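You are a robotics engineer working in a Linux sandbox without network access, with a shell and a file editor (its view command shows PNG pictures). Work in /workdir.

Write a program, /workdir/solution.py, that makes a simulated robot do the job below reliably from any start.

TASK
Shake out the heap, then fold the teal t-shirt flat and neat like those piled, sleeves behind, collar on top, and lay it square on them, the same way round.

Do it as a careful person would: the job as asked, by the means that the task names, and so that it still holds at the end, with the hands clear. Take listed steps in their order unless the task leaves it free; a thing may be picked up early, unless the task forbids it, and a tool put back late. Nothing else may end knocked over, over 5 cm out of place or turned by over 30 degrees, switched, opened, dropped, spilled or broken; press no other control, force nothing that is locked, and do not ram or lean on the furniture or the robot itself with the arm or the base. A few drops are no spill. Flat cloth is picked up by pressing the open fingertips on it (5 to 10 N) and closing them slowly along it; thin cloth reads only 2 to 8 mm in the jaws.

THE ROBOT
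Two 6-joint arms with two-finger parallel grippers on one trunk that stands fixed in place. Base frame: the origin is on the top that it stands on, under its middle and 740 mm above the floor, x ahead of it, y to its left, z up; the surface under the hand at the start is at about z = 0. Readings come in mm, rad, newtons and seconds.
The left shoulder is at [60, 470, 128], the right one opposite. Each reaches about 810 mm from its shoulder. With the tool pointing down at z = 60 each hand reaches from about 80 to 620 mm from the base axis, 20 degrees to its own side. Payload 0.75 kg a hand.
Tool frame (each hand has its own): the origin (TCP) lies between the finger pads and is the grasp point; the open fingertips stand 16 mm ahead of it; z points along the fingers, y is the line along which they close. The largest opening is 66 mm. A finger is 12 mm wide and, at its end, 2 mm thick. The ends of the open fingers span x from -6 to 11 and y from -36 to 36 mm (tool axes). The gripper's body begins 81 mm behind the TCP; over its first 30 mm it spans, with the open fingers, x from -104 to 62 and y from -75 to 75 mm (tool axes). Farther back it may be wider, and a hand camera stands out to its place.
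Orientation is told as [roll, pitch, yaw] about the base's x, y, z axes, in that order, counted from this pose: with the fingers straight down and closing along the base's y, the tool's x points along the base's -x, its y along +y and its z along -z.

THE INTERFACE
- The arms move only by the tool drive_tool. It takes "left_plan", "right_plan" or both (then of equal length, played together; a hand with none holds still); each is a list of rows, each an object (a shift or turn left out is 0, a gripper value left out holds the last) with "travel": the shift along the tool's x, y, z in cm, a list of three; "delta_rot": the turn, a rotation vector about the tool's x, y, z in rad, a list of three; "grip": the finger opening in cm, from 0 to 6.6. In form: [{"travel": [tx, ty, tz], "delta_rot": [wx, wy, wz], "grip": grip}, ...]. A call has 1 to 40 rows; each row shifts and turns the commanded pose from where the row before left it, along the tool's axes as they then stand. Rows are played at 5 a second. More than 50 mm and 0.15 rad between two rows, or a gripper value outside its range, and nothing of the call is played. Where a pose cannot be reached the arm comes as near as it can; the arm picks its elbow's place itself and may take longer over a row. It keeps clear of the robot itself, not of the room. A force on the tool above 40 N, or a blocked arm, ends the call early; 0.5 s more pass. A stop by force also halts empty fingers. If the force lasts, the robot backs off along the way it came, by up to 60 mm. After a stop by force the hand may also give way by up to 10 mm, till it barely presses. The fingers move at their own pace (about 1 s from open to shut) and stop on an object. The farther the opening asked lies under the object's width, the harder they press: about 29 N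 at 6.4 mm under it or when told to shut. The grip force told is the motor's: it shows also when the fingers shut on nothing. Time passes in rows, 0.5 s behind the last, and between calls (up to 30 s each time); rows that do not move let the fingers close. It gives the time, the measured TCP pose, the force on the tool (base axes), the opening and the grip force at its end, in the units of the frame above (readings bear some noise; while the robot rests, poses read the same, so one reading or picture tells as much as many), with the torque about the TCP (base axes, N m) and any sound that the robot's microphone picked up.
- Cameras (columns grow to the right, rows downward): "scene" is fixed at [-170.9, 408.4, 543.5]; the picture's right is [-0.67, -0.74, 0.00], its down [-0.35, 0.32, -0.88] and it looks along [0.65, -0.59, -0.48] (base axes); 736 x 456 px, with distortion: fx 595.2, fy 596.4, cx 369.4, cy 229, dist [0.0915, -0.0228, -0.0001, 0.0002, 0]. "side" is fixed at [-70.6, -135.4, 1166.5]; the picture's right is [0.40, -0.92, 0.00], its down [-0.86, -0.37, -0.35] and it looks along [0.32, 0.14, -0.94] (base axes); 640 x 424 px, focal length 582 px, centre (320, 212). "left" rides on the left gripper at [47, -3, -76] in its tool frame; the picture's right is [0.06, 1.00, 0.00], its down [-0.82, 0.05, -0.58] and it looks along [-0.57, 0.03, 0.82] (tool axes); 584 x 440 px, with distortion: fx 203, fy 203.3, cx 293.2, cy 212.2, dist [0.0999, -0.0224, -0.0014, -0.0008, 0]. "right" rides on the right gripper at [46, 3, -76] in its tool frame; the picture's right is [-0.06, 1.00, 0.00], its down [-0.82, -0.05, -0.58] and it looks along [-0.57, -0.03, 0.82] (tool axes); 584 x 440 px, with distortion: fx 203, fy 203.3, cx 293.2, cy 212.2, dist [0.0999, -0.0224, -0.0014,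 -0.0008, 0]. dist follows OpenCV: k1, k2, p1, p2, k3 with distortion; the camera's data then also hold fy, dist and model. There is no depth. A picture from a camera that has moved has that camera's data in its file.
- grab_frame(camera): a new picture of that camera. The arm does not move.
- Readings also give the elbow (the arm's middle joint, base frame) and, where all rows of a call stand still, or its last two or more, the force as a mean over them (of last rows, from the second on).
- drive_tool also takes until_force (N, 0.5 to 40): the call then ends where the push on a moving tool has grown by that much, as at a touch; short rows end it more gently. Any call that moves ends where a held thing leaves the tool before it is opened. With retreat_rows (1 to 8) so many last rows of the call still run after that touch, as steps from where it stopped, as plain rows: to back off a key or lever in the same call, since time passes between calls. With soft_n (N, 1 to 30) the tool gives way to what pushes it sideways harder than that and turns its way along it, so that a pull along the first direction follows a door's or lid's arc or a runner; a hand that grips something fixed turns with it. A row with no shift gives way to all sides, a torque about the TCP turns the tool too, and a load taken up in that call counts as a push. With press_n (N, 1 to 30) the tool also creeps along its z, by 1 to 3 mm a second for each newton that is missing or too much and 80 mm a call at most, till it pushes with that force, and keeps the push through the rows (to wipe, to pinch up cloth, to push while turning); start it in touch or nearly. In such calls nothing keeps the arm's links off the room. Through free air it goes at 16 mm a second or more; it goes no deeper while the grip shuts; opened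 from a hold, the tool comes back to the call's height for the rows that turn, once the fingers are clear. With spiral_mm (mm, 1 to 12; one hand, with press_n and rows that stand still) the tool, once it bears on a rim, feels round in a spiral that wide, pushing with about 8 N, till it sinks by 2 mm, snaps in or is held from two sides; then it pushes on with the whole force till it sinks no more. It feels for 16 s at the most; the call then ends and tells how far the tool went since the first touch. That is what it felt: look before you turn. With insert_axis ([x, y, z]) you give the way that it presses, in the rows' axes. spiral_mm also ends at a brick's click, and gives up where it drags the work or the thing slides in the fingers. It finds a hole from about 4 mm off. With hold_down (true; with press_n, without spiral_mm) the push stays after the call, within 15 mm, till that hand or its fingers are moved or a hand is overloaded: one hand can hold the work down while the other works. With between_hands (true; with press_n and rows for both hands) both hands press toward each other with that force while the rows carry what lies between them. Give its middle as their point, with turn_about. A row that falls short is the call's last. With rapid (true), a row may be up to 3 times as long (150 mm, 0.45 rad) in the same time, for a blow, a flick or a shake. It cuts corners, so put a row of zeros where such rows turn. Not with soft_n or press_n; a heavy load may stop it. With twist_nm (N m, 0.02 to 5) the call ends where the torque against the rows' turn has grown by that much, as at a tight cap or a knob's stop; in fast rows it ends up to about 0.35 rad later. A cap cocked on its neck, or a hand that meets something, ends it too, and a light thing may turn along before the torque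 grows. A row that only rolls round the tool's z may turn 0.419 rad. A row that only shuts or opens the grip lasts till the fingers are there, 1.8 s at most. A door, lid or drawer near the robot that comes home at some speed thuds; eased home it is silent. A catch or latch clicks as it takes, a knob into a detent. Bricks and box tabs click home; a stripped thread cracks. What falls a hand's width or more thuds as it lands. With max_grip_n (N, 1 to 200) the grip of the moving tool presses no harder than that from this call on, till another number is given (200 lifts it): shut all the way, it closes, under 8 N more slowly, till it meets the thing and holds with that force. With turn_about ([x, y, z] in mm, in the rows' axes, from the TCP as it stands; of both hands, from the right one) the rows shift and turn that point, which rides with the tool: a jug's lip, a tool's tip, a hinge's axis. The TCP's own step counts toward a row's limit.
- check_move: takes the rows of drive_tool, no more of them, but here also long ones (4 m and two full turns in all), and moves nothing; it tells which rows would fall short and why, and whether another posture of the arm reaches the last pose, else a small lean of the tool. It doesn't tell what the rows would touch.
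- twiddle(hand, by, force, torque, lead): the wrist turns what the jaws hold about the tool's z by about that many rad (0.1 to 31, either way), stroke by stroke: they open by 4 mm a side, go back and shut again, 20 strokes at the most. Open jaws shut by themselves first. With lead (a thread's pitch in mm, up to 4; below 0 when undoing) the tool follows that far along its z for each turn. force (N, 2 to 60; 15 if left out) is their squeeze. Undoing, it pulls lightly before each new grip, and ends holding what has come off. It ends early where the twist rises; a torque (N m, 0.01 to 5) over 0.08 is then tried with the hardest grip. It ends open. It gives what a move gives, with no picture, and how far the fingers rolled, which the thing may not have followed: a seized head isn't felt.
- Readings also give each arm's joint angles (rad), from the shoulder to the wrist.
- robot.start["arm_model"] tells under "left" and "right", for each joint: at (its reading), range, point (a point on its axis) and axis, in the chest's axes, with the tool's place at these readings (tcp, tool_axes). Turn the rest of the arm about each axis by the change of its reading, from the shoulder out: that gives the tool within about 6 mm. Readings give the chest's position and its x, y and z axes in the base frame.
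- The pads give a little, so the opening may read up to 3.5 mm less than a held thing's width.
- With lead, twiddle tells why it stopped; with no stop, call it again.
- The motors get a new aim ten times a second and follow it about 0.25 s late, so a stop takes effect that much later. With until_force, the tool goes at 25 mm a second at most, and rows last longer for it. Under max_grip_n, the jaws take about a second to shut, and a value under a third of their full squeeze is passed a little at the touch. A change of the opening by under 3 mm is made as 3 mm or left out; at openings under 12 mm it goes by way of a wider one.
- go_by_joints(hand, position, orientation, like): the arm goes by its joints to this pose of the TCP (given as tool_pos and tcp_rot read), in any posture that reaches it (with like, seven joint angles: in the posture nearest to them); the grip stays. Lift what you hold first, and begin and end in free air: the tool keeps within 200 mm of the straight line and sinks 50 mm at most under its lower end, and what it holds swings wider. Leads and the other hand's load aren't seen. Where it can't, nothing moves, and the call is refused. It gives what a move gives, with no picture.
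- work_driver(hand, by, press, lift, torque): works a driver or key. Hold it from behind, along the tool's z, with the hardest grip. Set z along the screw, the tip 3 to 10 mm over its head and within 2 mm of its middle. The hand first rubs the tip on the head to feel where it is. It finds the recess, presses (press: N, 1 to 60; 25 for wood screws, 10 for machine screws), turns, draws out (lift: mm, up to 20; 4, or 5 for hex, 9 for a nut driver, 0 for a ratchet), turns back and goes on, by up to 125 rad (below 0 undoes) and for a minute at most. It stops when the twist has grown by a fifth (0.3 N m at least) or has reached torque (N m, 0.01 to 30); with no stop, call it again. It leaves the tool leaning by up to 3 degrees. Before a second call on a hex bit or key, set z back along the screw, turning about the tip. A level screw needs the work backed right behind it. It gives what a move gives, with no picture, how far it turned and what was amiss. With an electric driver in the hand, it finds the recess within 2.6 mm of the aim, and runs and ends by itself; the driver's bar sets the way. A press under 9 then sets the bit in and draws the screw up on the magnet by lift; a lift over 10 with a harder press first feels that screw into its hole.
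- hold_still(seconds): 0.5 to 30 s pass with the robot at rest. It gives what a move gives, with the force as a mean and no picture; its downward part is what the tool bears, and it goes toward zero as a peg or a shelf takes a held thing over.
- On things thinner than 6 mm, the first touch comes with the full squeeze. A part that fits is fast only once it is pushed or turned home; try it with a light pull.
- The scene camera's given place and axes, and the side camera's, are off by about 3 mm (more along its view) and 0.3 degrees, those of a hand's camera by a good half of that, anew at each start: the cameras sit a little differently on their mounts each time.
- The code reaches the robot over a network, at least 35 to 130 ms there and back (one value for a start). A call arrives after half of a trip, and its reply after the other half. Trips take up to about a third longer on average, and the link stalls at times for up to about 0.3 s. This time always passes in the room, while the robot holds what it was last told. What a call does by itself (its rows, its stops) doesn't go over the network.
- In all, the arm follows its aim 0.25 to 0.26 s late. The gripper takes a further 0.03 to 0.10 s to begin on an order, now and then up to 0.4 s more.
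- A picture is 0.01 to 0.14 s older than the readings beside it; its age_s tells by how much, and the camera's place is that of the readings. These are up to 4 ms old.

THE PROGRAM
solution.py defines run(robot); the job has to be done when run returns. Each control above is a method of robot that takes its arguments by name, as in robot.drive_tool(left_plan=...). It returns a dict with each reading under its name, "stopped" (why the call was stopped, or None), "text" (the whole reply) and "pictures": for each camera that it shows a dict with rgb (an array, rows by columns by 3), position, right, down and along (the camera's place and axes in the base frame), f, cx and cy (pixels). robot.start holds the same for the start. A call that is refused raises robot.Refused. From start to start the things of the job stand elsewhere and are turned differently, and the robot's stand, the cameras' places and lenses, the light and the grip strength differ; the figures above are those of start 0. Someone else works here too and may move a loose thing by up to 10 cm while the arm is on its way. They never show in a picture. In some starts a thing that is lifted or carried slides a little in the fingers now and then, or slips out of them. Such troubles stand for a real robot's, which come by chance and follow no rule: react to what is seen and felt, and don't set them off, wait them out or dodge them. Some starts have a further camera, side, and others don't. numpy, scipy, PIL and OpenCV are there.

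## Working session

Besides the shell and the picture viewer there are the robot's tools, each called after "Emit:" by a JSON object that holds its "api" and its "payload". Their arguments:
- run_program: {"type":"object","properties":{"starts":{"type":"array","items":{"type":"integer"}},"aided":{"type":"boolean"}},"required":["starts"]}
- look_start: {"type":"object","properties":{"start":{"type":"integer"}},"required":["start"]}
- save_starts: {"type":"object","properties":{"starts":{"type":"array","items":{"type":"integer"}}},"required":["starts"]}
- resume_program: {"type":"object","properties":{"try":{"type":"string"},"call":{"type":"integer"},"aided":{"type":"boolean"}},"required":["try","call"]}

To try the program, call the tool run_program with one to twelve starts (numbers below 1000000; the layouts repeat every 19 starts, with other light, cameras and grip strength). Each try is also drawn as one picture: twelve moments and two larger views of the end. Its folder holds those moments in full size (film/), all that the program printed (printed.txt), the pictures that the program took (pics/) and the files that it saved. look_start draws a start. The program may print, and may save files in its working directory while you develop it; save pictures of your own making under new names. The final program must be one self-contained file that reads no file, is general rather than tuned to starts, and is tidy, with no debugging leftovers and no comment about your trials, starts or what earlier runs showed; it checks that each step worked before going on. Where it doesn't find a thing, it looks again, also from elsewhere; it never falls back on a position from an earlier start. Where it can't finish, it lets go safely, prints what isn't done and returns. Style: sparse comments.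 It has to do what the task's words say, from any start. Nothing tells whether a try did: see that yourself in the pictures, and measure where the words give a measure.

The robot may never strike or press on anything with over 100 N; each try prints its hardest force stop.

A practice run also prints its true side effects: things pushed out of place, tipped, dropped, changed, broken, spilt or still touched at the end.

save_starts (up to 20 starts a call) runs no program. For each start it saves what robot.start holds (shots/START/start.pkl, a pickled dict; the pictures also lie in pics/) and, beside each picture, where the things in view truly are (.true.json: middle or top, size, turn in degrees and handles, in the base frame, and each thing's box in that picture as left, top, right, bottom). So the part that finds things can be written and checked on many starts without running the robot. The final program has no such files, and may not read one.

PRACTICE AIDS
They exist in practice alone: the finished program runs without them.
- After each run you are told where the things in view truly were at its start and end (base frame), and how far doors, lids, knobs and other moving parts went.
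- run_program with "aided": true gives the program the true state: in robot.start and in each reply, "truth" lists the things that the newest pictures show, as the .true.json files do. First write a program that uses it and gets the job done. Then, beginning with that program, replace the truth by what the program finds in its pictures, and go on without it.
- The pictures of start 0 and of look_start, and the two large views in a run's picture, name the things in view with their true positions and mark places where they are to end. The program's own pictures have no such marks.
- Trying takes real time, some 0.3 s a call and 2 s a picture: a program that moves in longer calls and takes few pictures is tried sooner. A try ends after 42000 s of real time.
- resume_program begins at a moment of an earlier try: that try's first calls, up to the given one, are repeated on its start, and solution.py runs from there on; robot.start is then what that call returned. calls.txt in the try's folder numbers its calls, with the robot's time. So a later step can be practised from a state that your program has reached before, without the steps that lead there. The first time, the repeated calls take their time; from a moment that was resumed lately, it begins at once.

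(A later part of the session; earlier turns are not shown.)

```bash
cd /workdir && sed -n 255,620p src/job.py
```

```text
            raise Setback("the shirt has been moved")
        for deeper, harder in ((0, 0), (8, 2), (22, 4)):
            empty = [arm for arm in grasps if not arm.holds()]
            if not empty:
                return
            if deeper:
                self.go({arm: [dict(plans[arm], tip=at(arm.tip, self.floor_at(arm.tip[:2]) + 60))] for arm in empty})
            self.press_and_shut({arm: closer.inward(grasps[arm].place, lost[arm] + deeper) for arm in empty},
                                grasps[empty[0]].force + harder)
        self.check_hold(grasps)

    def press_and_shut(self, spots, force):
        self.go({arm: [dict(tip=at(spot, self.floor_at(spot) + 40), speed=170)] for arm, spot in spots.items()})
        self.mover.settle(spots, (-5, 9))
        touch, sink, give = {}, {}, {}
        for arm, spot in spots.items():
            if norm(arm.true_tip()[:2] - spot) > 30:
                raise Setback("a hand does not get to its place")
            axes = arm.axes_for(at(spot, 0), arm.yaw, arm.lean)
            sink[arm] = arm.grip / 2 * abs(axes[2, 1])
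            # The arm gives way the more, the farther it reaches.
            give[arm] = np.clip(3 * (arm.distance(spot) / 400)**2, 1.3, 6)
            touch[arm] = at(spot, self.floor_at(spot) + 6 - 2 * give[arm] + 6 * abs(axes[2, 0]) + sink[arm])
        self.go({arm: [dict(tip=touch[arm], speed=80)] for arm in spots})
        for _ in range(8):
            light = [arm for arm in spots if arm.force[2] < force]
            if not light:
                break
            self.go({arm: [dict(tip=arm.tip - [0, 0, give[arm] * (0.6 if arm.force[2] > force - 2 else 1)])] for arm in light})
        down = [arm for arm in spots if arm.true_tip()[2] < self.floor_at(spots[arm]) + sink[arm] + 17]
        if not down:
            return
        try:
            self.go({arm: [dict(grip=0, tip=arm.tip - [0, 0, sink[arm]], rows=5), dict(rows=2)] for arm in down})
        except Setback:
            self.go({arm: [dict(rows=3)] for arm in down})

    def check_hold(self, arms):
        if not all(arm.holds() for arm in arms):
            raise Setback("a hand has no cloth")

    def release(self, ways, sweep=25.0, rise=8.0):
        """Open a little and draw each hand off along its way, which flattens the edge that it held."""
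        paths = {}
        for arm, way in ways.items():
            free = (d for d in np.arange(sweep, 0, -5) if arm.mast_gap(arm.tip + at(d * way, 0), arm.pose()[1], 28) > -3)
            shift = way * next(free, 0.0)
            paths[arm] = [dict(tip=arm.tip + at(shift, rise), speed=90), dict(tip=arm.tip + at(shift, 110))]
        try:
            self.go({arm: [dict(grip=28)] + path for arm, path in self.eased(paths).items()})
        except Setback:
            self.go({arm: [dict(grip=28), dict(tip=at(arm.tip, 150))] for arm in ways})

    def spin_between(self, a, b, angle):
        """The turn that brings a line with a on its left and b on its right to lie across angle."""
        return wrap(angle - bearing(perp(b - a)))

    def take_pair(self, grasps):
        """Pinch with both hands; returns the frame between them, whose left is the left hand."""
        a, b = (grasps[arm].place for arm in self.arms)
        bar = Frame((a + b) / 2, bearing(perp(b - a)))
        self.pinch(grasps)
        self.twist = {arm: round((arm.yaw - bar.angle - np.pi / 2) / np.pi) * np.pi + np.pi / 2 for arm in self.arms}
        return bar

    def abreast(self, frame, half, points, inward=0.5, forward=0.0, toe=0.0):
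        """Paths for both hands, side by side across frame, through points of distance and height."""
        return {arm: [dict(tip=at(frame.place((s, arm.side * half)), z),
                           yaw=frame.angle + self.twist[arm] - arm.side * toe,
                           lean=forward * frame.along - arm.side * inward * frame.across) for s, z in points]
                for arm in self.arms}

    def swing_to(self, bar, half, goal, goal_half, heights, from_grasp=False):
        """Paths that turn and carry the line between the hands from bar to goal."""
        count = 1 + int(abs(goal.angle - bar.angle) / 0.4)
        paths = {arm: [] for arm in self.arms}
        for t in np.arange(1, count + 1) / count:
            frame = Frame(bar.origin + t * (goal.origin - bar.origin), bar.angle + t * (goal.angle - bar.angle))
            for arm, (step,) in self.abreast(frame, half + t * (goal_half - half), [(0, np.interp(t, (0, 1), heights))]).items():
                paths[arm].append(dict(step, lean=arm.lean + t * (step["lean"] - arm.lean)) if from_grasp else step)
        return paths

    def within_reach(self, frame, far, half, height):
        """The greatest distance along frame, up to far, at which both hands can be held at that height."""
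        while far > 100 and any(arm.distance(frame.place((far, half * arm.side))) > arm.reach(height) for arm in self.arms):
            far -= 5
        return far

    def roomy(self, distance, half):
        """The station, turned straighter if a hand held high at that distance would be too near its shoulder."""
        frames = [Frame(self.station.origin, share * self.station.angle) for share in np.linspace(1, 0, 21)]
        return next((frame for frame in frames
                     if all(arm.distance(frame.place((distance, half * arm.side))) > 215 for arm in self.arms)), frames[-1])

    def lack(self):
        """How far each hand stays behind when they are to part."""
        return (norm(self.left.tip - self.right.tip) - norm(self.left.true_tip() - self.right.true_tip())) / 2

    def shake_out(self, bar, halves, height):
        """Lift the held cloth to the station, stretch it and shake it. Returns the hands' frame and half distance."""
        held = norm(self.left.tip - self.right.tip) / 2
        frame = self.roomy(270, halves[-1])
        middle = Frame(frame.place((220, 0)), frame.angle)
        lift = {arm: [dict(tip=at(arm.tip, 130))] for arm in self.arms}
        self.carry(chain(lift, self.swing_to(bar, held, middle, min(halves[0], max(held, 125)), (220, height), True)))
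        slack = min(self.lack(), 9)
        for half in halves:
            self.carry(self.abreast(middle, half, [(0, height)]), speed=120)
            if self.lack() - slack > 6.5:
                half -= self.lack() - slack + 3
                break
        shakes = [(55, height - 15), (-55, height - 15), (55, height - 15), (0, height)]
        self.carry(self.abreast(middle, half, shakes), speed=600, rapid=True)
        return middle, half

    def pair_cost(self, a, b):
        """How hard it is to pinch a with the left hand and b with the right."""
        crossing = abs(wrap(bearing(a - b) - np.pi / 2))
        return self.effort(self.left, a) + self.effort(self.right, b) + 400 * max(crossing - 1.75, 0) + 10 * crossing

    def pinchable(self, point):
        return sample(self.table, point) > 5 and min(norm(point) - 85, *(arm.distance(point) - 150 for arm in self.arms)) > 0

    # Spreading

    def just_held(self, point):
        return any(norm(point - place) < 110 for place in self.released)

    def spread(self):
        """Take the cloth by its two farthest ends, shake it and lay its lower part out."""
        points = self.sight.points[(sample(self.table, self.sight.points) > 12)]
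        ends = []
        for angle in np.arange(0, 2 * np.pi, np.pi / 18):
            end = extreme(points, heading(angle), 3)
            if self.pinchable(end) and all(norm(end - other) > 12 for other in ends):
                ends.append(end)
        opened = area(self.sight.cloth) > 45000

        def merit(pair):
            # Cloth that lies open is best taken by the ends of one edge, and not where it was just let go.
            a, b = pair
            share = np.mean((points - a) @ perp(b - a) > 0)
            again = self.just_held(a) and self.just_held(b)
            return norm(a - b) - 0.3 * self.pair_cost(a, b) - opened * 400 * min(share, 1 - share) - 300 * again

        pairs = [(a, b) for a in ends for b in ends if norm(a - b) > 130 and self.pair_cost(a, b) < 260]
        pairs.sort(key=merit, reverse=True)
        for a, b in pairs[:10]:
            line, spin = unit(a - b), self.spin_between(a, b, self.station.angle)
            grasps = {arm: Grasp(end - arm.side * 8 * line, perp(line), -arm.side * 0.3 * line, spin=spin)
                      for arm, end in zip(self.arms, (a, b))}
            if self.plan_grasps(grasps)[1] < 150:
                break
        else:
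            return self.pull_out()
        middle, half = self.shake_out(self.take_pair(grasps), (150, 175, 190, 203, 214), 440)
        half = min(half, 200 if abs(self.station.angle) < 0.35 else 180)
        frame = self.roomy(300, half)
        far = self.within_reach(frame, 370, half, 410)
        self.carry(self.abreast(frame, half, [((far + 220) / 2, 435), (far, 405)]), speed=130)
        self.go({arm: [dict(rows=5)] for arm in self.arms})
        self.carry(self.abreast(frame, half, [(far - 120, 320), (65, 100), (65, 70)]), speed=220)
        self.released = [arm.tip[:2] for arm in self.arms]
        self.go({arm: [dict(grip=45), dict(tip=arm.tip + [0, 0, 90])] for arm in self.arms})

    def pull_out(self):
        """With one hand, draw the cloth by an end to where both hands reach it."""
        points = self.sight.points[::7]
        points = points[(sample(self.sight.depth, points) < 14) & [self.pinchable(point) for point in points]]
        if not len(points):
            raise Setback("the shirt is out of reach")
        middle = self.sight.points.mean(0)
        end = max(points, key=lambda p: norm(p - middle) - 2 * self.effort(self.arm_for(p), p))
        arm = self.arm_for(end)
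        self.pinch({arm: Grasp(end, perp(end - middle), leeway=1.5)})
        self.lay_from(arm)

    def lay_from(self, arm):
        """Lay the cloth that hangs from one hand in a line across the station."""
        line = [at(self.station.place((170, v * arm.side)), z) for v, z in ((-130, 470), (-110, 370), (20, 190), (130, 65))]
        self.go({arm: [dict(tip=at(arm.tip, max(arm.tip[2], 250)))]})
        self.go({arm: arm.route(line[0], yaw=arm.azimuth(line[0]), lean=UPRIGHT) + [dict(tip=tip) for tip in line[1:]]})
        self.go({arm: [dict(grip=45), dict(tip=arm.tip + [0, 0, 90])]})

    def find_hem(self):
        """Grasps on the hem's two corners if it shows, else None."""
        frame, misfit = fit_hem(self.sight)
        if misfit > 7.5:
            frame, misfit = straight_edge(self.sight)
            if misfit > 32 or area(self.sight.cloth) < 52000 or not self.spreads or self.lays > 1:
                return None
            if any(map(self.just_held, frame.place([(0, 150), (0, -150)]))):
                return None
        a, b = self.hem_corners(frame)
        swap = self.pair_cost(b.place, a.place) < self.pair_cost(a.place, b.place)
        return dict(zip(self.arms, (b, a) if swap else (a, b)))

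    def hem_corners(self, frame):
        """Grasps on the left and the right corner of the hem in frame."""
        coords = frame.coords(self.sight.points[sample(self.table, self.sight.points) > 4])
        grasps = []
        for side in (1, -1):
            way = unit((1, -side))
            close = coords[np.linalg.norm(coords - (0, 154 * side), axis=1) < 70]
            if not len(close):
                raise Setback("a corner of the hem is not seen")
            grasps.append(Grasp(frame.place(extreme(close, -way, 3) + 6 * way), frame.place(way) - frame.origin, leeway=0.8))
        return grasps

    def hang(self, hem, frame):
        """Take the hem as near to its corners as there is room, and shake the shirt, ready to be laid along frame.

        Returns the hands' frame, their half distance, and the frame that they have to follow.
        """
        a, b = (hem[arm].place for arm in self.arms)
        half, offset = 146.0, 0.0
        for arm, grasp in hem.items():
            grasp.spin = self.spin_between(a, b, (self.station.angle + frame.angle) / 2)
            for _ in range(12):
                if self.plan_grasps({arm: grasp})[1] < 110:
                    break
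                grasp.place, half, offset = grasp.place + 10 * arm.side * unit(b - a), half - 5, offset - 5 * arm.side
        return *self.shake_out(self.take_pair(hem), (half,), 485), Frame(frame.place((0, offset)), frame.angle)

    def lay_flat(self, hem):
        """Lay the shirt out at the station, from the collar to the hem."""
        middle, half, frame = self.hang(hem, self.station)
        far = self.within_reach(frame, 424, half, 450)
        self.carry(chain(self.swing_to(middle, half, Frame(frame.place((far, 0)), frame.angle), half, (485, 450)),
                         self.abreast(frame, half, [(min(far, 400), 380), (min(far, 330), 290)]),
                         self.abreast(frame, half, [(184, 150)], 0.45, 0.3, 0.2),
                         self.abreast(frame, half, [(76, 60), (35, 24), (25, 15)], 0.42, 0.42, 0.7)), speed=220)
        self.released = [arm.tip[:2] for arm in self.arms]
        self.release({arm: unit(arm.side * frame.across - frame.along) for arm in self.arms}, 22, 18)

    def turn_over(self, hem):
        """Set the hem down lengthwise and take it again with the hands exchanged."""
        room = np.minimum(depth_inside(~self.pile.footprint()), self.table)

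        def cost(option):
            frame, way = option
            total = 0.5 * np.maximum(20 - sample(room, frame.place(grid((0, 260 * way), (-160, 160)))), 0).mean()
            for arm in self.arms:
                first, last, again = frame.place([(200 * way, 146 * arm.side), (0, 146 * arm.side), (0, -146 * arm.side)])
                total += (max(arm.distance(first) - arm.reach(450) + 15, 0) + 2 * max(45 - sample(room, last), 0)
                          + max(arm.distance(last) - 680, 0) + 0.5 * self.effort(arm, again))
            return total

        frame, way = min(((Frame((x, y), angle), way) for x in (255, 270, 285, 300) for y in range(-160, 161, 20)
                          for angle in (np.pi / 2, -np.pi / 2) for way in (1, -1)), key=cost)
        middle, half, track = self.hang(hem, frame)
        self.carry(chain(self.swing_to(middle, half, Frame(track.place((200 * way, 0)), frame.angle), half, (485, 450)),
                         self.abreast(track, half, [(way * s, z) for s, z in ((200, 260), (110, 110), (45, 35), (18, 15))], 0.2)),
                   speed=200)
        self.release({arm: -way * frame.along for arm in self.arms}, 22, 18)
        self.observe(frame.place((80 * way, 0)))
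        corners = self.hem_corners(Frame(frame.origin, bearing(way * frame.along)))
        self.lay_flat(dict(zip(self.arms, corners[::-way])))

    def shirt_frame(self):
        """Where the shirt lies if its body is spread flat, else None."""
        middle = self.sight.points.mean(0)
        guesses = [Frame(middle - 215 * heading(angle), angle) for angle in self.station.angle + np.array([-0.3, 0, 0.3])]
        frame, _ = fit_outline(self.sight.depth, BODY_OUTLINE[BODY_OUTLINE[:, 0] < 240], guesses)
        body = self.on_table(frame, np.r_[BODY_OUTLINE, grid((280, 340), (-160, 160), (3, 2))])
        missing = -sample(self.sight.depth, frame.place(body)) > np.where(body[:, 0] < 240, 16, 32)
        return frame if missing.sum() < 2 and norm(frame.origin - self.station.origin) < 50 else None

    def sleeves_out(self, frame):
        sleeves = [(s, side * v) for s, v in ((280, 170), (320, 174), (360, 155)) for side in (1, -1)]
        return (sample(self.sight.depth, frame.place(self.on_table(frame, np.array(sleeves)))) > -3).all()

    def on_table(self, frame, coords):
        return coords[sample(self.table, frame.place(coords)) > 8]

    # Folding

    def crease_excess(self, frame, side):
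        """While a sleeve is held over: how much too far out its crease lies, or zero once the whole shirt slides."""
        sight = Sight(self.eyes.glance(self.arms), 7.0, self.pile, 2.5)
        slide = median_seen(edges(sight, frame, -side, CHEST_ROWS) - edges(self.sight, frame, -side, CHEST_ROWS), 0.0)
        if slide > 14:
            return 0.0
        return median_seen(edges(sight, frame, side, CHEST_ROWS) + max(slide, -15) - self.pile.crease(), 0.0)

    def carry_over(self, frame, side, start, end, height):
        """Pinch the cloth's edge at start and take it in an arc to that height over end. Returns the arm."""
        arc = min(85, 0.45 * (start[1] - end[1]))
        start, end = frame.place(np.multiply([start, end], (1, side)))
        arm, way = self.arm_for(start, end), unit(end - start)
        self.pinch({arm: Grasp(start, way, spin=wrap(arm.azimuth(start) - arm.azimuth(end)), leeway=1.2)})
        self.carry({arm: [dict(tip=at(start + (end - start) * (1 - np.cos(np.pi * t)) / 2,
                                      4 + (height - 4) * t + arc * abs(np.sin(np.pi * t))**0.8), lean=-0.5 * t * way)
                          for t in np.arange(1, 7) / 6]}, speed=160)
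        return arm

    def fold_edge(self, frame, side, start, along):
        """Fold the edge at start over the crease, to that distance from the hem or as near as the mast allows."""
        end = np.array([along, min(self.pile.width - start[1], start[1] - 50)])
        while norm(frame.place(end * (1, side))) < 96:
            end += (2, 2)
        self.release({self.carry_over(frame, side, start, end, 17): -side * frame.across})
        return True

    def fold_hem(self, frame, side):
        """Fold the hem's corner in, unless it has followed the sleeve. True if it had not."""
        coords = frame.coords(self.sight.points) * (1, side)
        out = coords[(coords[:, 1] > self.pile.width / 2 + 16) & (coords[:, 0] < 90)]
        return len(out) > 15 and self.fold_edge(frame, side, extreme(out, (-0.6, 1)) + (5, -7), 14)

    def fold_sleeve(self, frame, side):
        """Lay the sleeve over on the back, and draw it on until the crease is in place. True if it was out."""
        start = np.array([312, borders(frame.coords(self.sight.points) * (1, side), 300, 324)[1] - 8])
        if start[1] < self.pile.width / 2 + 25:
            return False
        while start[1] > 150 and not self.pinchable(frame.place(start * (1, side))):
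            start[1] -= 4
        end, inward = np.array([SLEEVE_END, self.pile.width + 20 - start[1]]), -side * frame.across
        arm, room = self.carry_over(frame, side, start, end, 42), min(end[1] + self.pile.crease() - 20, 70)
        while (pull := min(1.8 * self.crease_excess(frame, side), 30, room)) > 5:
            self.carry({arm: [dict(tip=arm.tip + at(pull * inward, 0)), {}]}, speed=80)
            room -= pull
        self.carry({arm: [dict(tip=at(arm.tip[:2] + 6 * inward, 18 if side > 0 else 26))]}, speed=80)
        self.release({arm: inward})
        return True

    def tuck(self, frame, side):
        """Fold in what still sticks out on that side. True if there was anything."""
        coords = frame.coords(self.sight.points) * (1, side)
        out = coords[(coords[:, 1] > self.pile.width / 2 + 22) & (sample(self.table, self.sight.points) > 15)]
        if len(out) <= 15:
            return False
        start = extreme(out, (0, 1)) - (0, 6)
        return self.fold_edge(frame, side, start, max(start[0], 14))

    def fold_side(self, frame, side):
        """Fold a side on to the back: first by its sleeve, then by its hem, then by whatever still sticks out."""
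        opposite = edges(self.sight, frame, -side, SIDE_ROWS)

        def look():
            nonlocal frame
            frame = follow(self.observe(frame.place((220, 0)), 5.0), frame, -side, opposite)

        for fold in (self.fold_sleeve, self.fold_hem, self.tuck, self.tuck):
            if self.insist(lambda: fold(frame, side), look):
                self.insist(look)
        return frame

    def fold_sides(self, frame):
        """Fold both sides with their sleeves on to the back, the second one along the first."""
        frame = self.fold_side(frame, 1)
        crease = self.pile.crease()
        frame = follow(self.sight, frame, 1, np.clip(edges(self.sight, frame, 1, SIDE_ROWS), crease, crease + 8))
        return self.fold_side(frame, -1)

    def limit(self, tolerance):
        """A tolerance in mm, which grows with each fold that had to be begun anew."""
        return tolerance + 4 * self.refolds

    def strip_frame(self, frame):
        """Check the shirt that lies at about frame with its sides folded, and return its frame."""
        coords = frame.coords(self.sight.points)
        low, high = (frame.place((s, borders(coords, s - 50, s + 50).mean())) for s in (80, 330))
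        strip = Frame(low, bearing(high - low))
        coords = strip.coords(self.sight.points)
        widths = np.array([np.ptp(borders(coords, s - 20, s + 20)) for s in range(90, 300, 40)]) - self.pile.width
```

```bash
cd /workdir && sed -n 343,380p src/motion.py; cat fi.py; cat fv.py; cat rs.py; cat ga.py; cat ed.py; cat src/e23.py
```

```text
                if any(len(path) > 1 for path in rest.values()):
                    return self.go({arm: [{**path[0], **(path[1:] or [{}])[0]}] + path[2:] for arm, path in rest.items()},
                                   speed, **options)
                if all(norm(arm.tip - aim[arm]["tip"]) < 25 for arm in paths):
                    return
            raise Setback(why.split(";")[0])

    def travel(self, goals):
        """Take empty hands to their goals: straight, or else turning them beside their own shoulders first."""
        def paths(goals):
            return {arm: arm.route(**goal) + [{}] for arm, goal in goals.items()}

        try:
            self.go(paths(goals))
        except Setback:
            for arm in goals:
                try:
                    self.go(paths({arm: dict(tip=arm.home)}))
                except Setback:
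                    self.untangle(arm)
            self.go({arm: [dict(goal, tip=arm.home)] for arm, goal in goals.items()})
            for arm, goal in goals.items():
                self.go(paths({arm: goal}))

    def untangle(self, arm):
        """Bring a raised arm home by its joints, into its usual posture."""
        self.call(self.robot.go_by_joints, hand=arm.name, position=(arm.home + [0, 0, TIP]).tolist(),
                  orientation=[0.0, 0.0, 0.0], like=arm.posture)
        arm.stop()
        arm.command = arm.home, FINGERS_DOWN

    def settle(self, arms, sag=(-25, 14)):
        """In free air, take what the hands are off their aims as a fault of the commands."""
        for arm in arms:
            error = arm.true_tip() - arm.tip
            error[2] -= np.clip(error[2], *sag)
            turned = norm(turn_between(arm.command[1], arm.reading[1])) > 0.15
            arm.command = (arm.command[0] + error, arm.reading[1] if turned else arm.command[1])
"""final outlines by carving at two heights. fi.py zoom cols run..."""
from dv import *
from multiprocessing import Pool
z=float(sys.argv[1]);cols=int(sys.argv[2])
def one(f):
    d=load(f);p=d['pile'];fr=S.Frame(p.origin,p.angle+np.pi);vs=d['views']
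    lo,hi=(S.Sight(vs,p.height+h).cloth for h in (2,24));m=lo&hi&S.near(p.origin,260)
    c=fr.coords(S.MAP_XY[m]);ext=[c[:,0].max()-p.length/2,-c[:,0].min()-p.length/2,c[:,1].max()-p.width/2,-c[:,1].min()-p.width/2]
    r,l=S.borders(c,-80,80);f0,c0=S.borders(c[:,::-1],-66,66)
    fl=S.locate_flower(vs,S.at(p.flower,62.))
    sv=np.stack(np.meshgrid(np.arange(160,-160,-1/z),np.arange(140,-140,-1/z),indexing='ij'),-1)
    px=lambda c:(int((140-c[1])*z),int((160-c[0])*z))
    v=min([v for v in vs if v.focal[0]<260],key=lambda v:S.norm(v.position[:2]-p.origin))
    P=np.pad(fr.place(sv),((0,0),(0,0),(0,1)),constant_values=60.)
    im=cv2.remap(v.rgb,v.project(P).astype(np.float32),None,cv2.INTER_CUBIC)
    im=np.clip(im*(125/np.percentile(im[S.is_teal(im)][:,1],60)),0,255).astype(np.uint8)
    for mm,col in ((lo,(0,0,255)),(m,(255,255,0))):
        k=(S.sample(mm.astype(np.float32),fr.place(sv))>.5).astype(np.uint8);cv2.drawContours(im,cv2.findContours(k,cv2.RETR_EXTERNAL,cv2.CHAIN_APPROX_NONE)[0],-1,col,1)
    cv2.rectangle(im,px((p.length/2,p.width/2)),px((-p.length/2,-p.width/2)),(255,0,0),1)
    t=[f[5:8]+' '+f[14:-13]+' c%.0f f%.0f l%.0f r%.0f'%tuple(ext),'median f%.0f l%.0f r%.0f'%(-f0-p.length/2,l-p.width/2,-r-p.width/2),'none' if fl is None else 'fl %.0f %.0f z%.0f a%.2f'%(*(fr.coords(fl[:2])-fr.coords(p.flower)),fl[2],S.flower_area(vs,fl)/max(getattr(p,'flower_area',6150),1))]
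    for i,x in enumerate(t): cv2.putText(im,x,(3,12+13*i),0,.42,(255,255,255),1)
    print(*t,[fr.coords(v.position[:2]).round().tolist() for v in vs if v.focal[0]<260]);return im
fs=[f for a in sys.argv[3:] for r in sorted(glob.glob('runs/'+a)) for f in sorted(glob.glob(r+'/*_final.pkl'))[-int(os.environ.get('K',4)):]]
sheet(Pool(2).map(one,fs),cols)
"""fold sequence in the shirt's frame.  fv.py zoom cols run..."""
from dv import *
import re
from multiprocessing import Pool
z=float(sys.argv[1]);cols=int(sys.argv[2])
def nums(t): return [float(x) for x in re.findall(r'-?\d+\.?\d*',t)]
def one(a):
    f,fr,acts=a;d=load(f);m=mosaic([v for v in d['views'] if v.focal[0]<260],d['height'])
    sv=np.stack(np.meshgrid(np.arange(475,-45,-2/z),np.arange(245,-245,-2/z),indexing='ij'),-1)
    im=cv2.remap(m,S.cells(fr.place(sv)).astype(np.float32),None,cv2.INTER_CUBIC)
    px=lambda c:(int((245-c[1])*z/2),int((475-c[0])*z/2))
    for v in (95,-95): cv2.line(im,px((0,v)),px((434,v)),(255,255,0),1)
    for s in (0,434): cv2.line(im,px((s,95)),px((s,-95)),(255,255,0),1)
    for p,q in acts: cv2.arrowedLine(im,px(fr.coords(p)),px(fr.coords(q)),(255,0,0),1,tipLength=.06)
    cv2.putText(im,f[5:-9],(4,14),0,.45,(255,255,255),1);return im
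jobs=[]
for r in sys.argv[3:]:
    last=None;fr=None
    for l in open(f'runs/{r}/log.txt'):
        if l.startswith('  dump') and ' look ' in l:
            last=[f'runs/{r}/{int(l.split()[1]):02d}_look.pkl',fr,[]]
            if fr: jobs.append(last)
        if l.startswith('> fold_sides'):
            n=nums(l.split('Frame')[1]);fr=S.Frame(n[:2],np.radians(n[2]));last[1]=fr
            if not jobs or jobs[-1] is not last: jobs.append(last)
        if l.startswith(('> fold_over','> carry_over')): n=np.array(nums(l.split('Frame')[1]));f=S.Frame(n[:2],np.radians(n[2]));last[2].append((f.place(n[4:6]*(1,n[3])),f.place(n[6:8]*(1,n[3]))))
        if l.startswith(('> spread','> lay_flat','> review','> turn_over')): fr=None
def two(i): return one(jobs[i])
sheet(Pool(2).map(two,range(len(jobs))),cols)
"""looks with the action that followed. rs.py zoom cols from run..."""
from dv import *
import re
from multiprocessing import Pool
z=float(sys.argv[1]);cols=int(sys.argv[2])
def nums(t): return [float(x) for x in re.findall(r'-?\d+\.?\d*',t)]
def one(a):
    f,acts,pts=a;d=load(f);h=d['height'];s=S.Sight(d['views'],h,d['pile'])
    m=s.points.mean(0) if len(s.points) else np.array([250,0]);fit=300
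    c=Canvas(mosaic([v for v in d['views'] if v.focal[0]<260],h),(m[0]-fit,m[0]+fit,m[1]-fit,m[1]+fit),z)
    for p in pts: c.dot(p,(255,0,0))
    c.text(f[14:-9]+' %.0f'%(S.area(s.cloth)/1000));c.text(' '.join(acts),1);return c.im
jobs=[]
for r in sys.argv[3:]:
    r,_,first=r.partition(':');last=None;mine=[]
    for l in open(f'runs/{r}/log.txt'):
        if l.startswith('  dump') and ' look ' in l:
            last=[f'runs/{r}/{int(l.split()[1]):02d}_look.pkl',[],[]];mine.append((int(l.split()[1]),last))
        if last is None: continue
        m=re.match(r'> (spread|lay_flat|turn_over|pull_out|fold_sides|take_off|lay_from)',l)
        if m: last[1].append(m[1])
        if l.startswith('  SETBACK'): last[1].append('!')
        if l.startswith('> pinch'): last[2]+=[np.array(nums(x)[:2]) for x in l.split('G(')[1:]]
    jobs+=[j for k,j in mine if k>=int(first or 0) and set(j[1])-{'!'}]
sheet(Pool(2).map(one,jobs),cols)
from dv import *
import re
from multiprocessing import Pool
def nums(t): return [float(x) for x in re.findall(r'-?\d+\.?\d*',t)]
F=lambda e:' '.join('  .' if np.isnan(x) else f'{x:3.0f}' for x in e)
def one(r):
    out=[];last=None
    for l in open(r+'/log.txt'):
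        if l.startswith('  dump') and ' look ' in l: last=f'{r}/{int(l.split()[1]):02d}_look.pkl'
        if l.startswith(('< strip_frame','< packet_frame' if r[5:8]>'035' else '< fold_half')):
            n=nums(l.split('Frame')[1]);fr=S.Frame(n[:2],np.radians(n[2]));d=load(last);s=S.Sight(d['views'],d['height'],d['pile']);c=fr.coords(s.points)
            strip='strip' in l;rows=np.r_[20:400:35] if strip else np.r_[20:200:20]
            w=S.edges(s,fr,1,rows)+S.edges(s,fr,-1,rows)
            out.append(f"{r[5:]} {'strip ' if strip else 'packet'} {F(w)} | L {np.ptp(c[:,0]):.0f} W {np.ptp(c[:,1]):.0f} fill {S.area(s.cloth)/np.ptp(c[:,0])/np.ptp(c[:,1]):.2f} pile {d['pile'].length:.0f}x{d['pile'].width:.0f}")
    for f in sorted(glob.glob(r+'/*_close.pkl'))[-1:]+sorted(glob.glob(r+'/*_final.pkl'))[-1:]:
        d=load(f);p=d['pile']
        if p is None: continue
        fl=S.locate_flower(d['views'],S.at(p.flower,d['height']+8))
        if fl is None: continue
        A=[]
        for v in d['views']:
            plan=v.plan(fl[2],2.5);A.append(S.area(S.prints(plan,S.is_teal(plan))&S.near(fl,70)))
        out.append(f"{r[5:]} {f[-9:-4]} z {fl[2]:.0f} area {F(A)}")
    return '\n'.join(out)
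print(*Pool(2).map(one,[f for a in sys.argv[1:] for f in sorted(glob.glob('runs/'+a))]),sep='\n')
class Ed:
    def __init__(s,p): s.p='/workdir/src/'+p+'.py';s.s=open(s.p).read()
    def rep(s,a,b,n=1):
        assert a in s.s,a
        s.s=s.s.replace(a,b,n);s.save()
    def between(s,a,b,new):
        i=s.s.index(a);j=s.s.index(b,i);s.s=s.s[:i]+new+s.s[j:];s.save()
    def save(s): open(s.p,'w').write(s.s)

def which(robot):
    import os
    n=int(os.getcwd().split('start')[-1].split('_')[0]);run=[r for r in sorted(os.listdir('/workdir/runs')) if r.startswith(('035_','036_')) and r.endswith(f'start{n}')][0]
    l=[x for x in open(f'/workdir/runs/{run}/log.txt') if x.startswith('< fold_half')][0]
    v=[float(x) for x in re.findall(r'-?\d+\.?\d*',l.split('Frame')[1])]
    return resumed(robot,run),Frame(v[:2],np.radians(v[2]))
def variant():
    q=open('/workdir/queue.txt').read().strip().split('\n');open('/workdir/queue.txt','w').write('\n'.join(q[1:]));log('VARIANT',q[0]);return q[0]
def shoulders(j,packet,half=62,inset=16,opening=60.,force=12.,lower=((0,208),(-25,190),(-80,152),(-135,100),(-180,46),(-203,20))):
    coords=packet.coords(j.sight.points);mid=borders(coords,150,200).mean()
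    end=np.mean([borders(coords[:,::-1],v-8,v+8)[1] for v in (mid+half,mid-half)]);log('end',end,'mid',mid)
    packet=Frame(packet.place((0,mid)),packet.angle)
    j.take_pair({arm:Grasp(packet.place((end-inset,half*arm.side)),packet.along,-.5*arm.side*packet.across,opening,wrap(j.pile.angle-packet.angle),.2,force) for arm in j.arms})
    peek(j,'pinched',['side','left'])
    aim,top=j.aim(),j.pile.height;aim=Frame(aim.origin,packet.angle+wrap(aim.angle-packet.angle))
    j.carry(j.abreast(packet,half,[(195,75),(170,140),(140,200),(110,260),(110,top+250)]),speed=150)
    peek(j,'lifted',['scene'])
    j.carry(chain(j.swing_to(Frame(packet.place((110,0)),packet.angle),half,Frame(aim.place((lower[0][0],0)),aim.angle),half,(top+250,top+250)),{a:[dict(rows=3)] for a in j.arms}),speed=150)
    peek(j,'hang',['scene','side'])
    pts=[(s,top+z) for s,z in lower]
    j.carry(chain(j.abreast(aim,half,pts[:3]),j.abreast(aim,half,pts[3:4],.5,.15)),speed=120)
    peek(j,'half',['scene'])
    j.carry(j.abreast(aim,half,pts[4:],.5,.3),speed=120)
    peek(j,'down',['scene','side'])
    j.release({arm:-j.pile.along for arm in j.arms})
    j.rest(j.arms);log(j.faults())
def experiment(robot):
    j,p=which(robot);j.refolds=3
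    p=j.packet_frame(p);log('packet',_fmt(p));j.find_pile([],j.pile.flower)
    eval(variant())
```

```bash
cd /workdir && python fi.py 1.1 6 '038_start*' | cut -c1-110 && cp v/a.png v/fi038.png && python ga.py '038_start*' | grep -v "close\|final"
```

```text
038_start76 strip  170 166 176 182 182 174 172 180 182 184 184 | L 440 W 191 fill 0.89 pile 223x191
038_start76 packet 186 192 188 184 184 184 186 182 182 | L 234 W 193 fill 0.89 pile 223x191
038_start76 strip  162 162 168 168 166 158 164 166 170 174 172 | L 430 W 190 fill 0.84 pile 223x191
038_start76 packet 188 184 178 174 176 172 172 174 172 | L 226 W 187 fill 0.88 pile 223x191
038_start78 strip  178 172 176 178 174 178 178 176 174 172 176 | L 443 W 190 fill 0.86 pile 220x188
038_start78 packet 184 182 180 182 182 180 180 176 172 | L 221 W 200 fill 0.86 pile 220x188
038_start80 strip  186 186 188 186 182 174 170 166 174 182 176 | L 422 W 195 fill 0.87 pile 226x189
038_start80 strip  186 186 188 184 182 172 170 166 178 182 176 | L 423 W 196 fill 0.87 pile 226x189
038_start80 packet 186 192 196 196 194 190 182 190 176 | L 225 W 196 fill 0.89 pile 226x189
038_start84 strip  184 184 168 160 164 164 166 170 170 178 180 | L 443 W 191 fill 0.84 pile 222x186
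038_start84 packet 178 180 184 184 190 192 190 182 184 | L 227 W 199 fill 0.85 pile 222x186
038_start85 strip  174 156 160 168 172 168 172 174 174 174 174 | L 435 W 187 fill 0.86 pile 223x185
038_start85 packet 182 182 178 176 174 178 174 176 174 | L 228 W 181 fill 0.92 pile 223x185
038_start85 strip  164 158 166 168 160 156 162 164 168 172 174 | L 434 W 180 fill 0.88 pile 223x185
038_start85 packet 168 168 168 168 170 172 172 172 172 | L 226 W 173 fill 0.93 pile 223x185
038_start87 strip  170 170 170 168 166 164 162 164 166 172 176 | L 439 W 177 fill 0.92 pile 220x184
038_start87 packet 172 170 172 172 172 172 172 174 178 | L 218 W 177 fill 0.92 pile 220x184
038_start88 strip  174 170 170 172 166 162 164 166 166 166 166 | L 442 W 179 fill 0.90 pile 225x190
038_start88 packet 180 184 186 188 192 190 188 180 182 | L 216 W 192 fill 0.92 pile 225x190
038_start89 strip  192 188 188 188 186 186 182 180 178 172 160 | L 440 W 196 fill 0.90 pile 220x188
038_start89 packet 192 190 192 196 196 194 188 178 176 | L 217 W 199 fill 0.89 pile 220x188
038_start90 strip  158 156 162 164 162 166 168 170 172 174 170 | L 440 W 175 fill 0.91 pile 224x187
038_start90 packet 174 174 176 176 176 174 172 170 174 | L 220 W 176 fill 0.94 pile 224x187
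038_start90 strip  168 172 178 184 184 182 180 176 170 166 152 | L 428 W 184 fill 0.88 pile 222x187
038_start90 packet 192 190 188 188 184 190 184 176 166 | L 230 W 192 fill 0.85 pile 222x187
038_start92 strip  174 182 182 184 182 184 180 176 174 184 186 | L 438 W 191 fill 0.89 pile 220x190
038_start92 strip  176 174 182 182 174 180 184 180 186 186   . | L 433 W 205 fill 0.83 pile 220x190
038_start92 packet 190 186 188 188 186 188 192 198 178 | L 219 W 207 fill 0.86 pile 220x190
038_start93 strip  178 186 190 190 190 190 184 184 184 182 170 | L 441 W 194 fill 0.90 pile 225x187
038_start93 packet 196 196 194 188 186 186 186 184 180 | L 226 W 205 fill 0.88 pile 225x187
038_start96 strip  154 184 178 190 188 186 186 186 186 184 188 | L 434 W 213 fill 0.81 pile 228x197
038_start96 packet 206 210 202 196 190 186 188 186 188 | L 240 W 211 fill 0.83 pile 228x197
```

View /workdir/v/fi038.png

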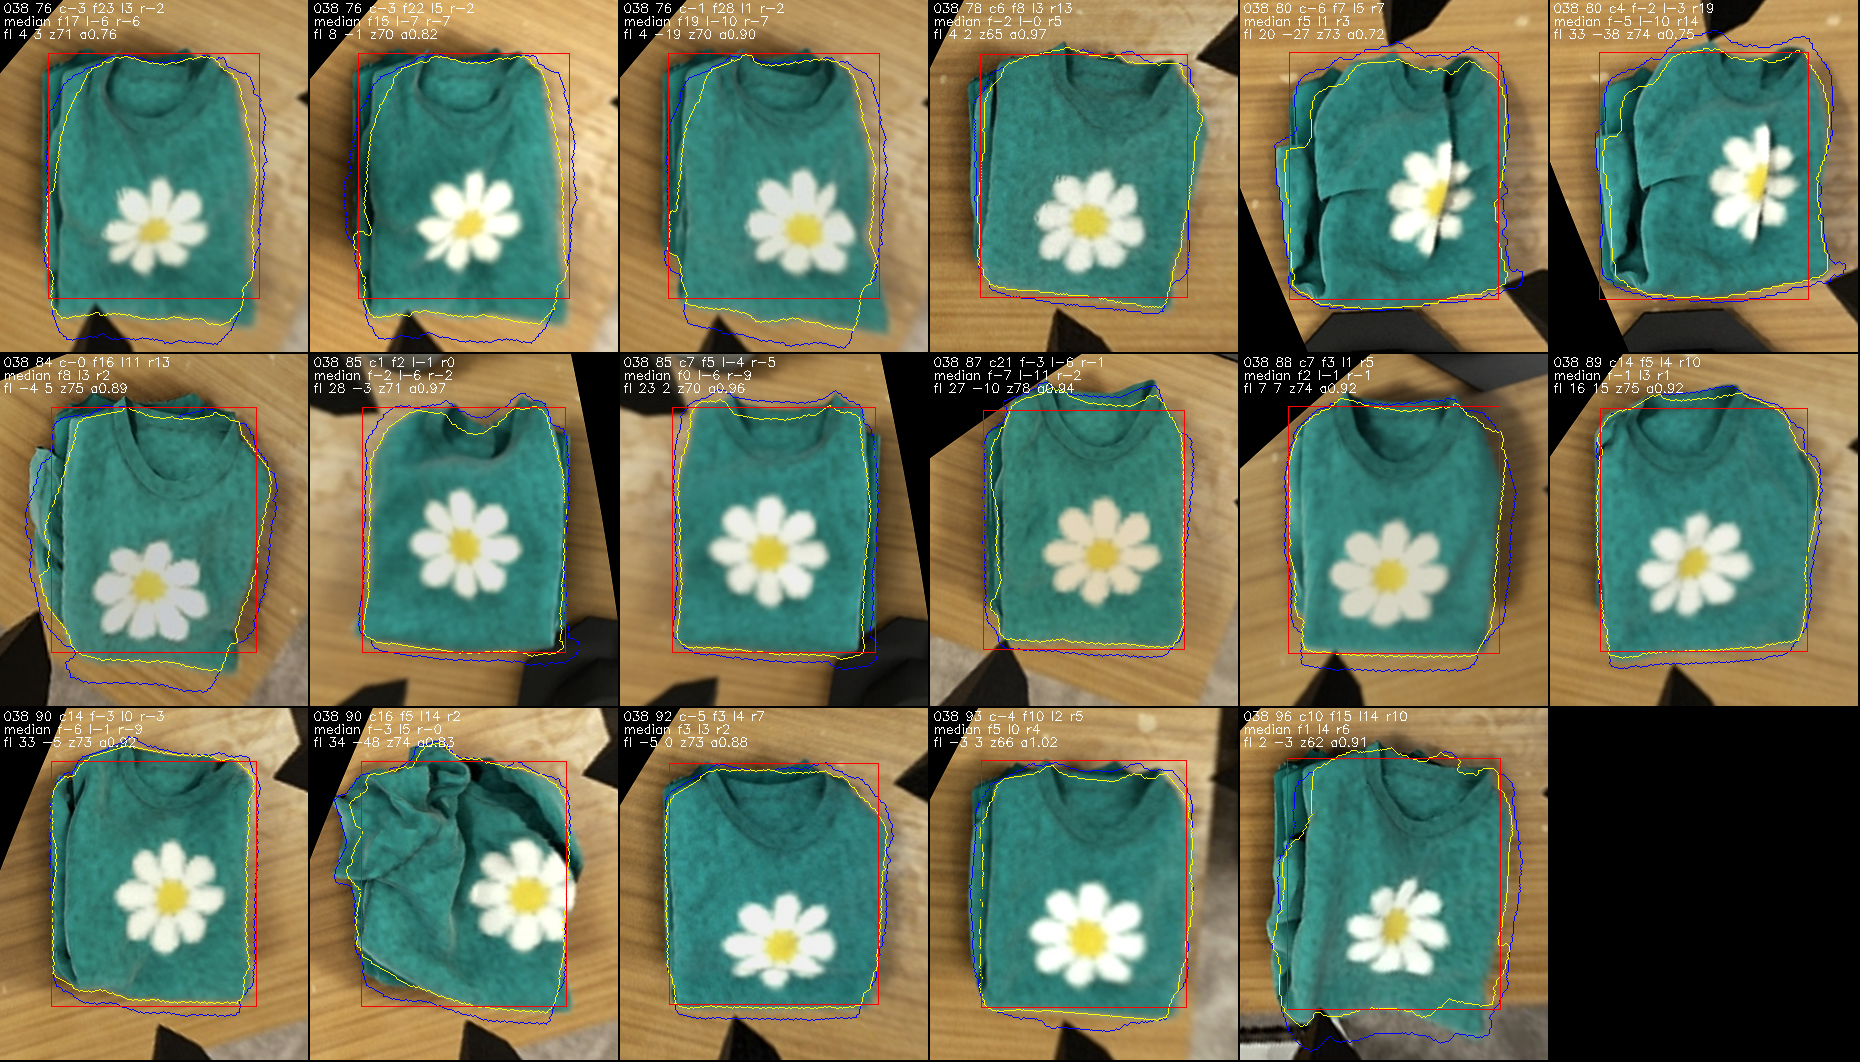

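```bash
cd /workdir && python fv.py 0.85 9 038_start92 038_start96 038_start84 038_start78 038_start88 038_start93 038_start89
```

```text
(no output)
```

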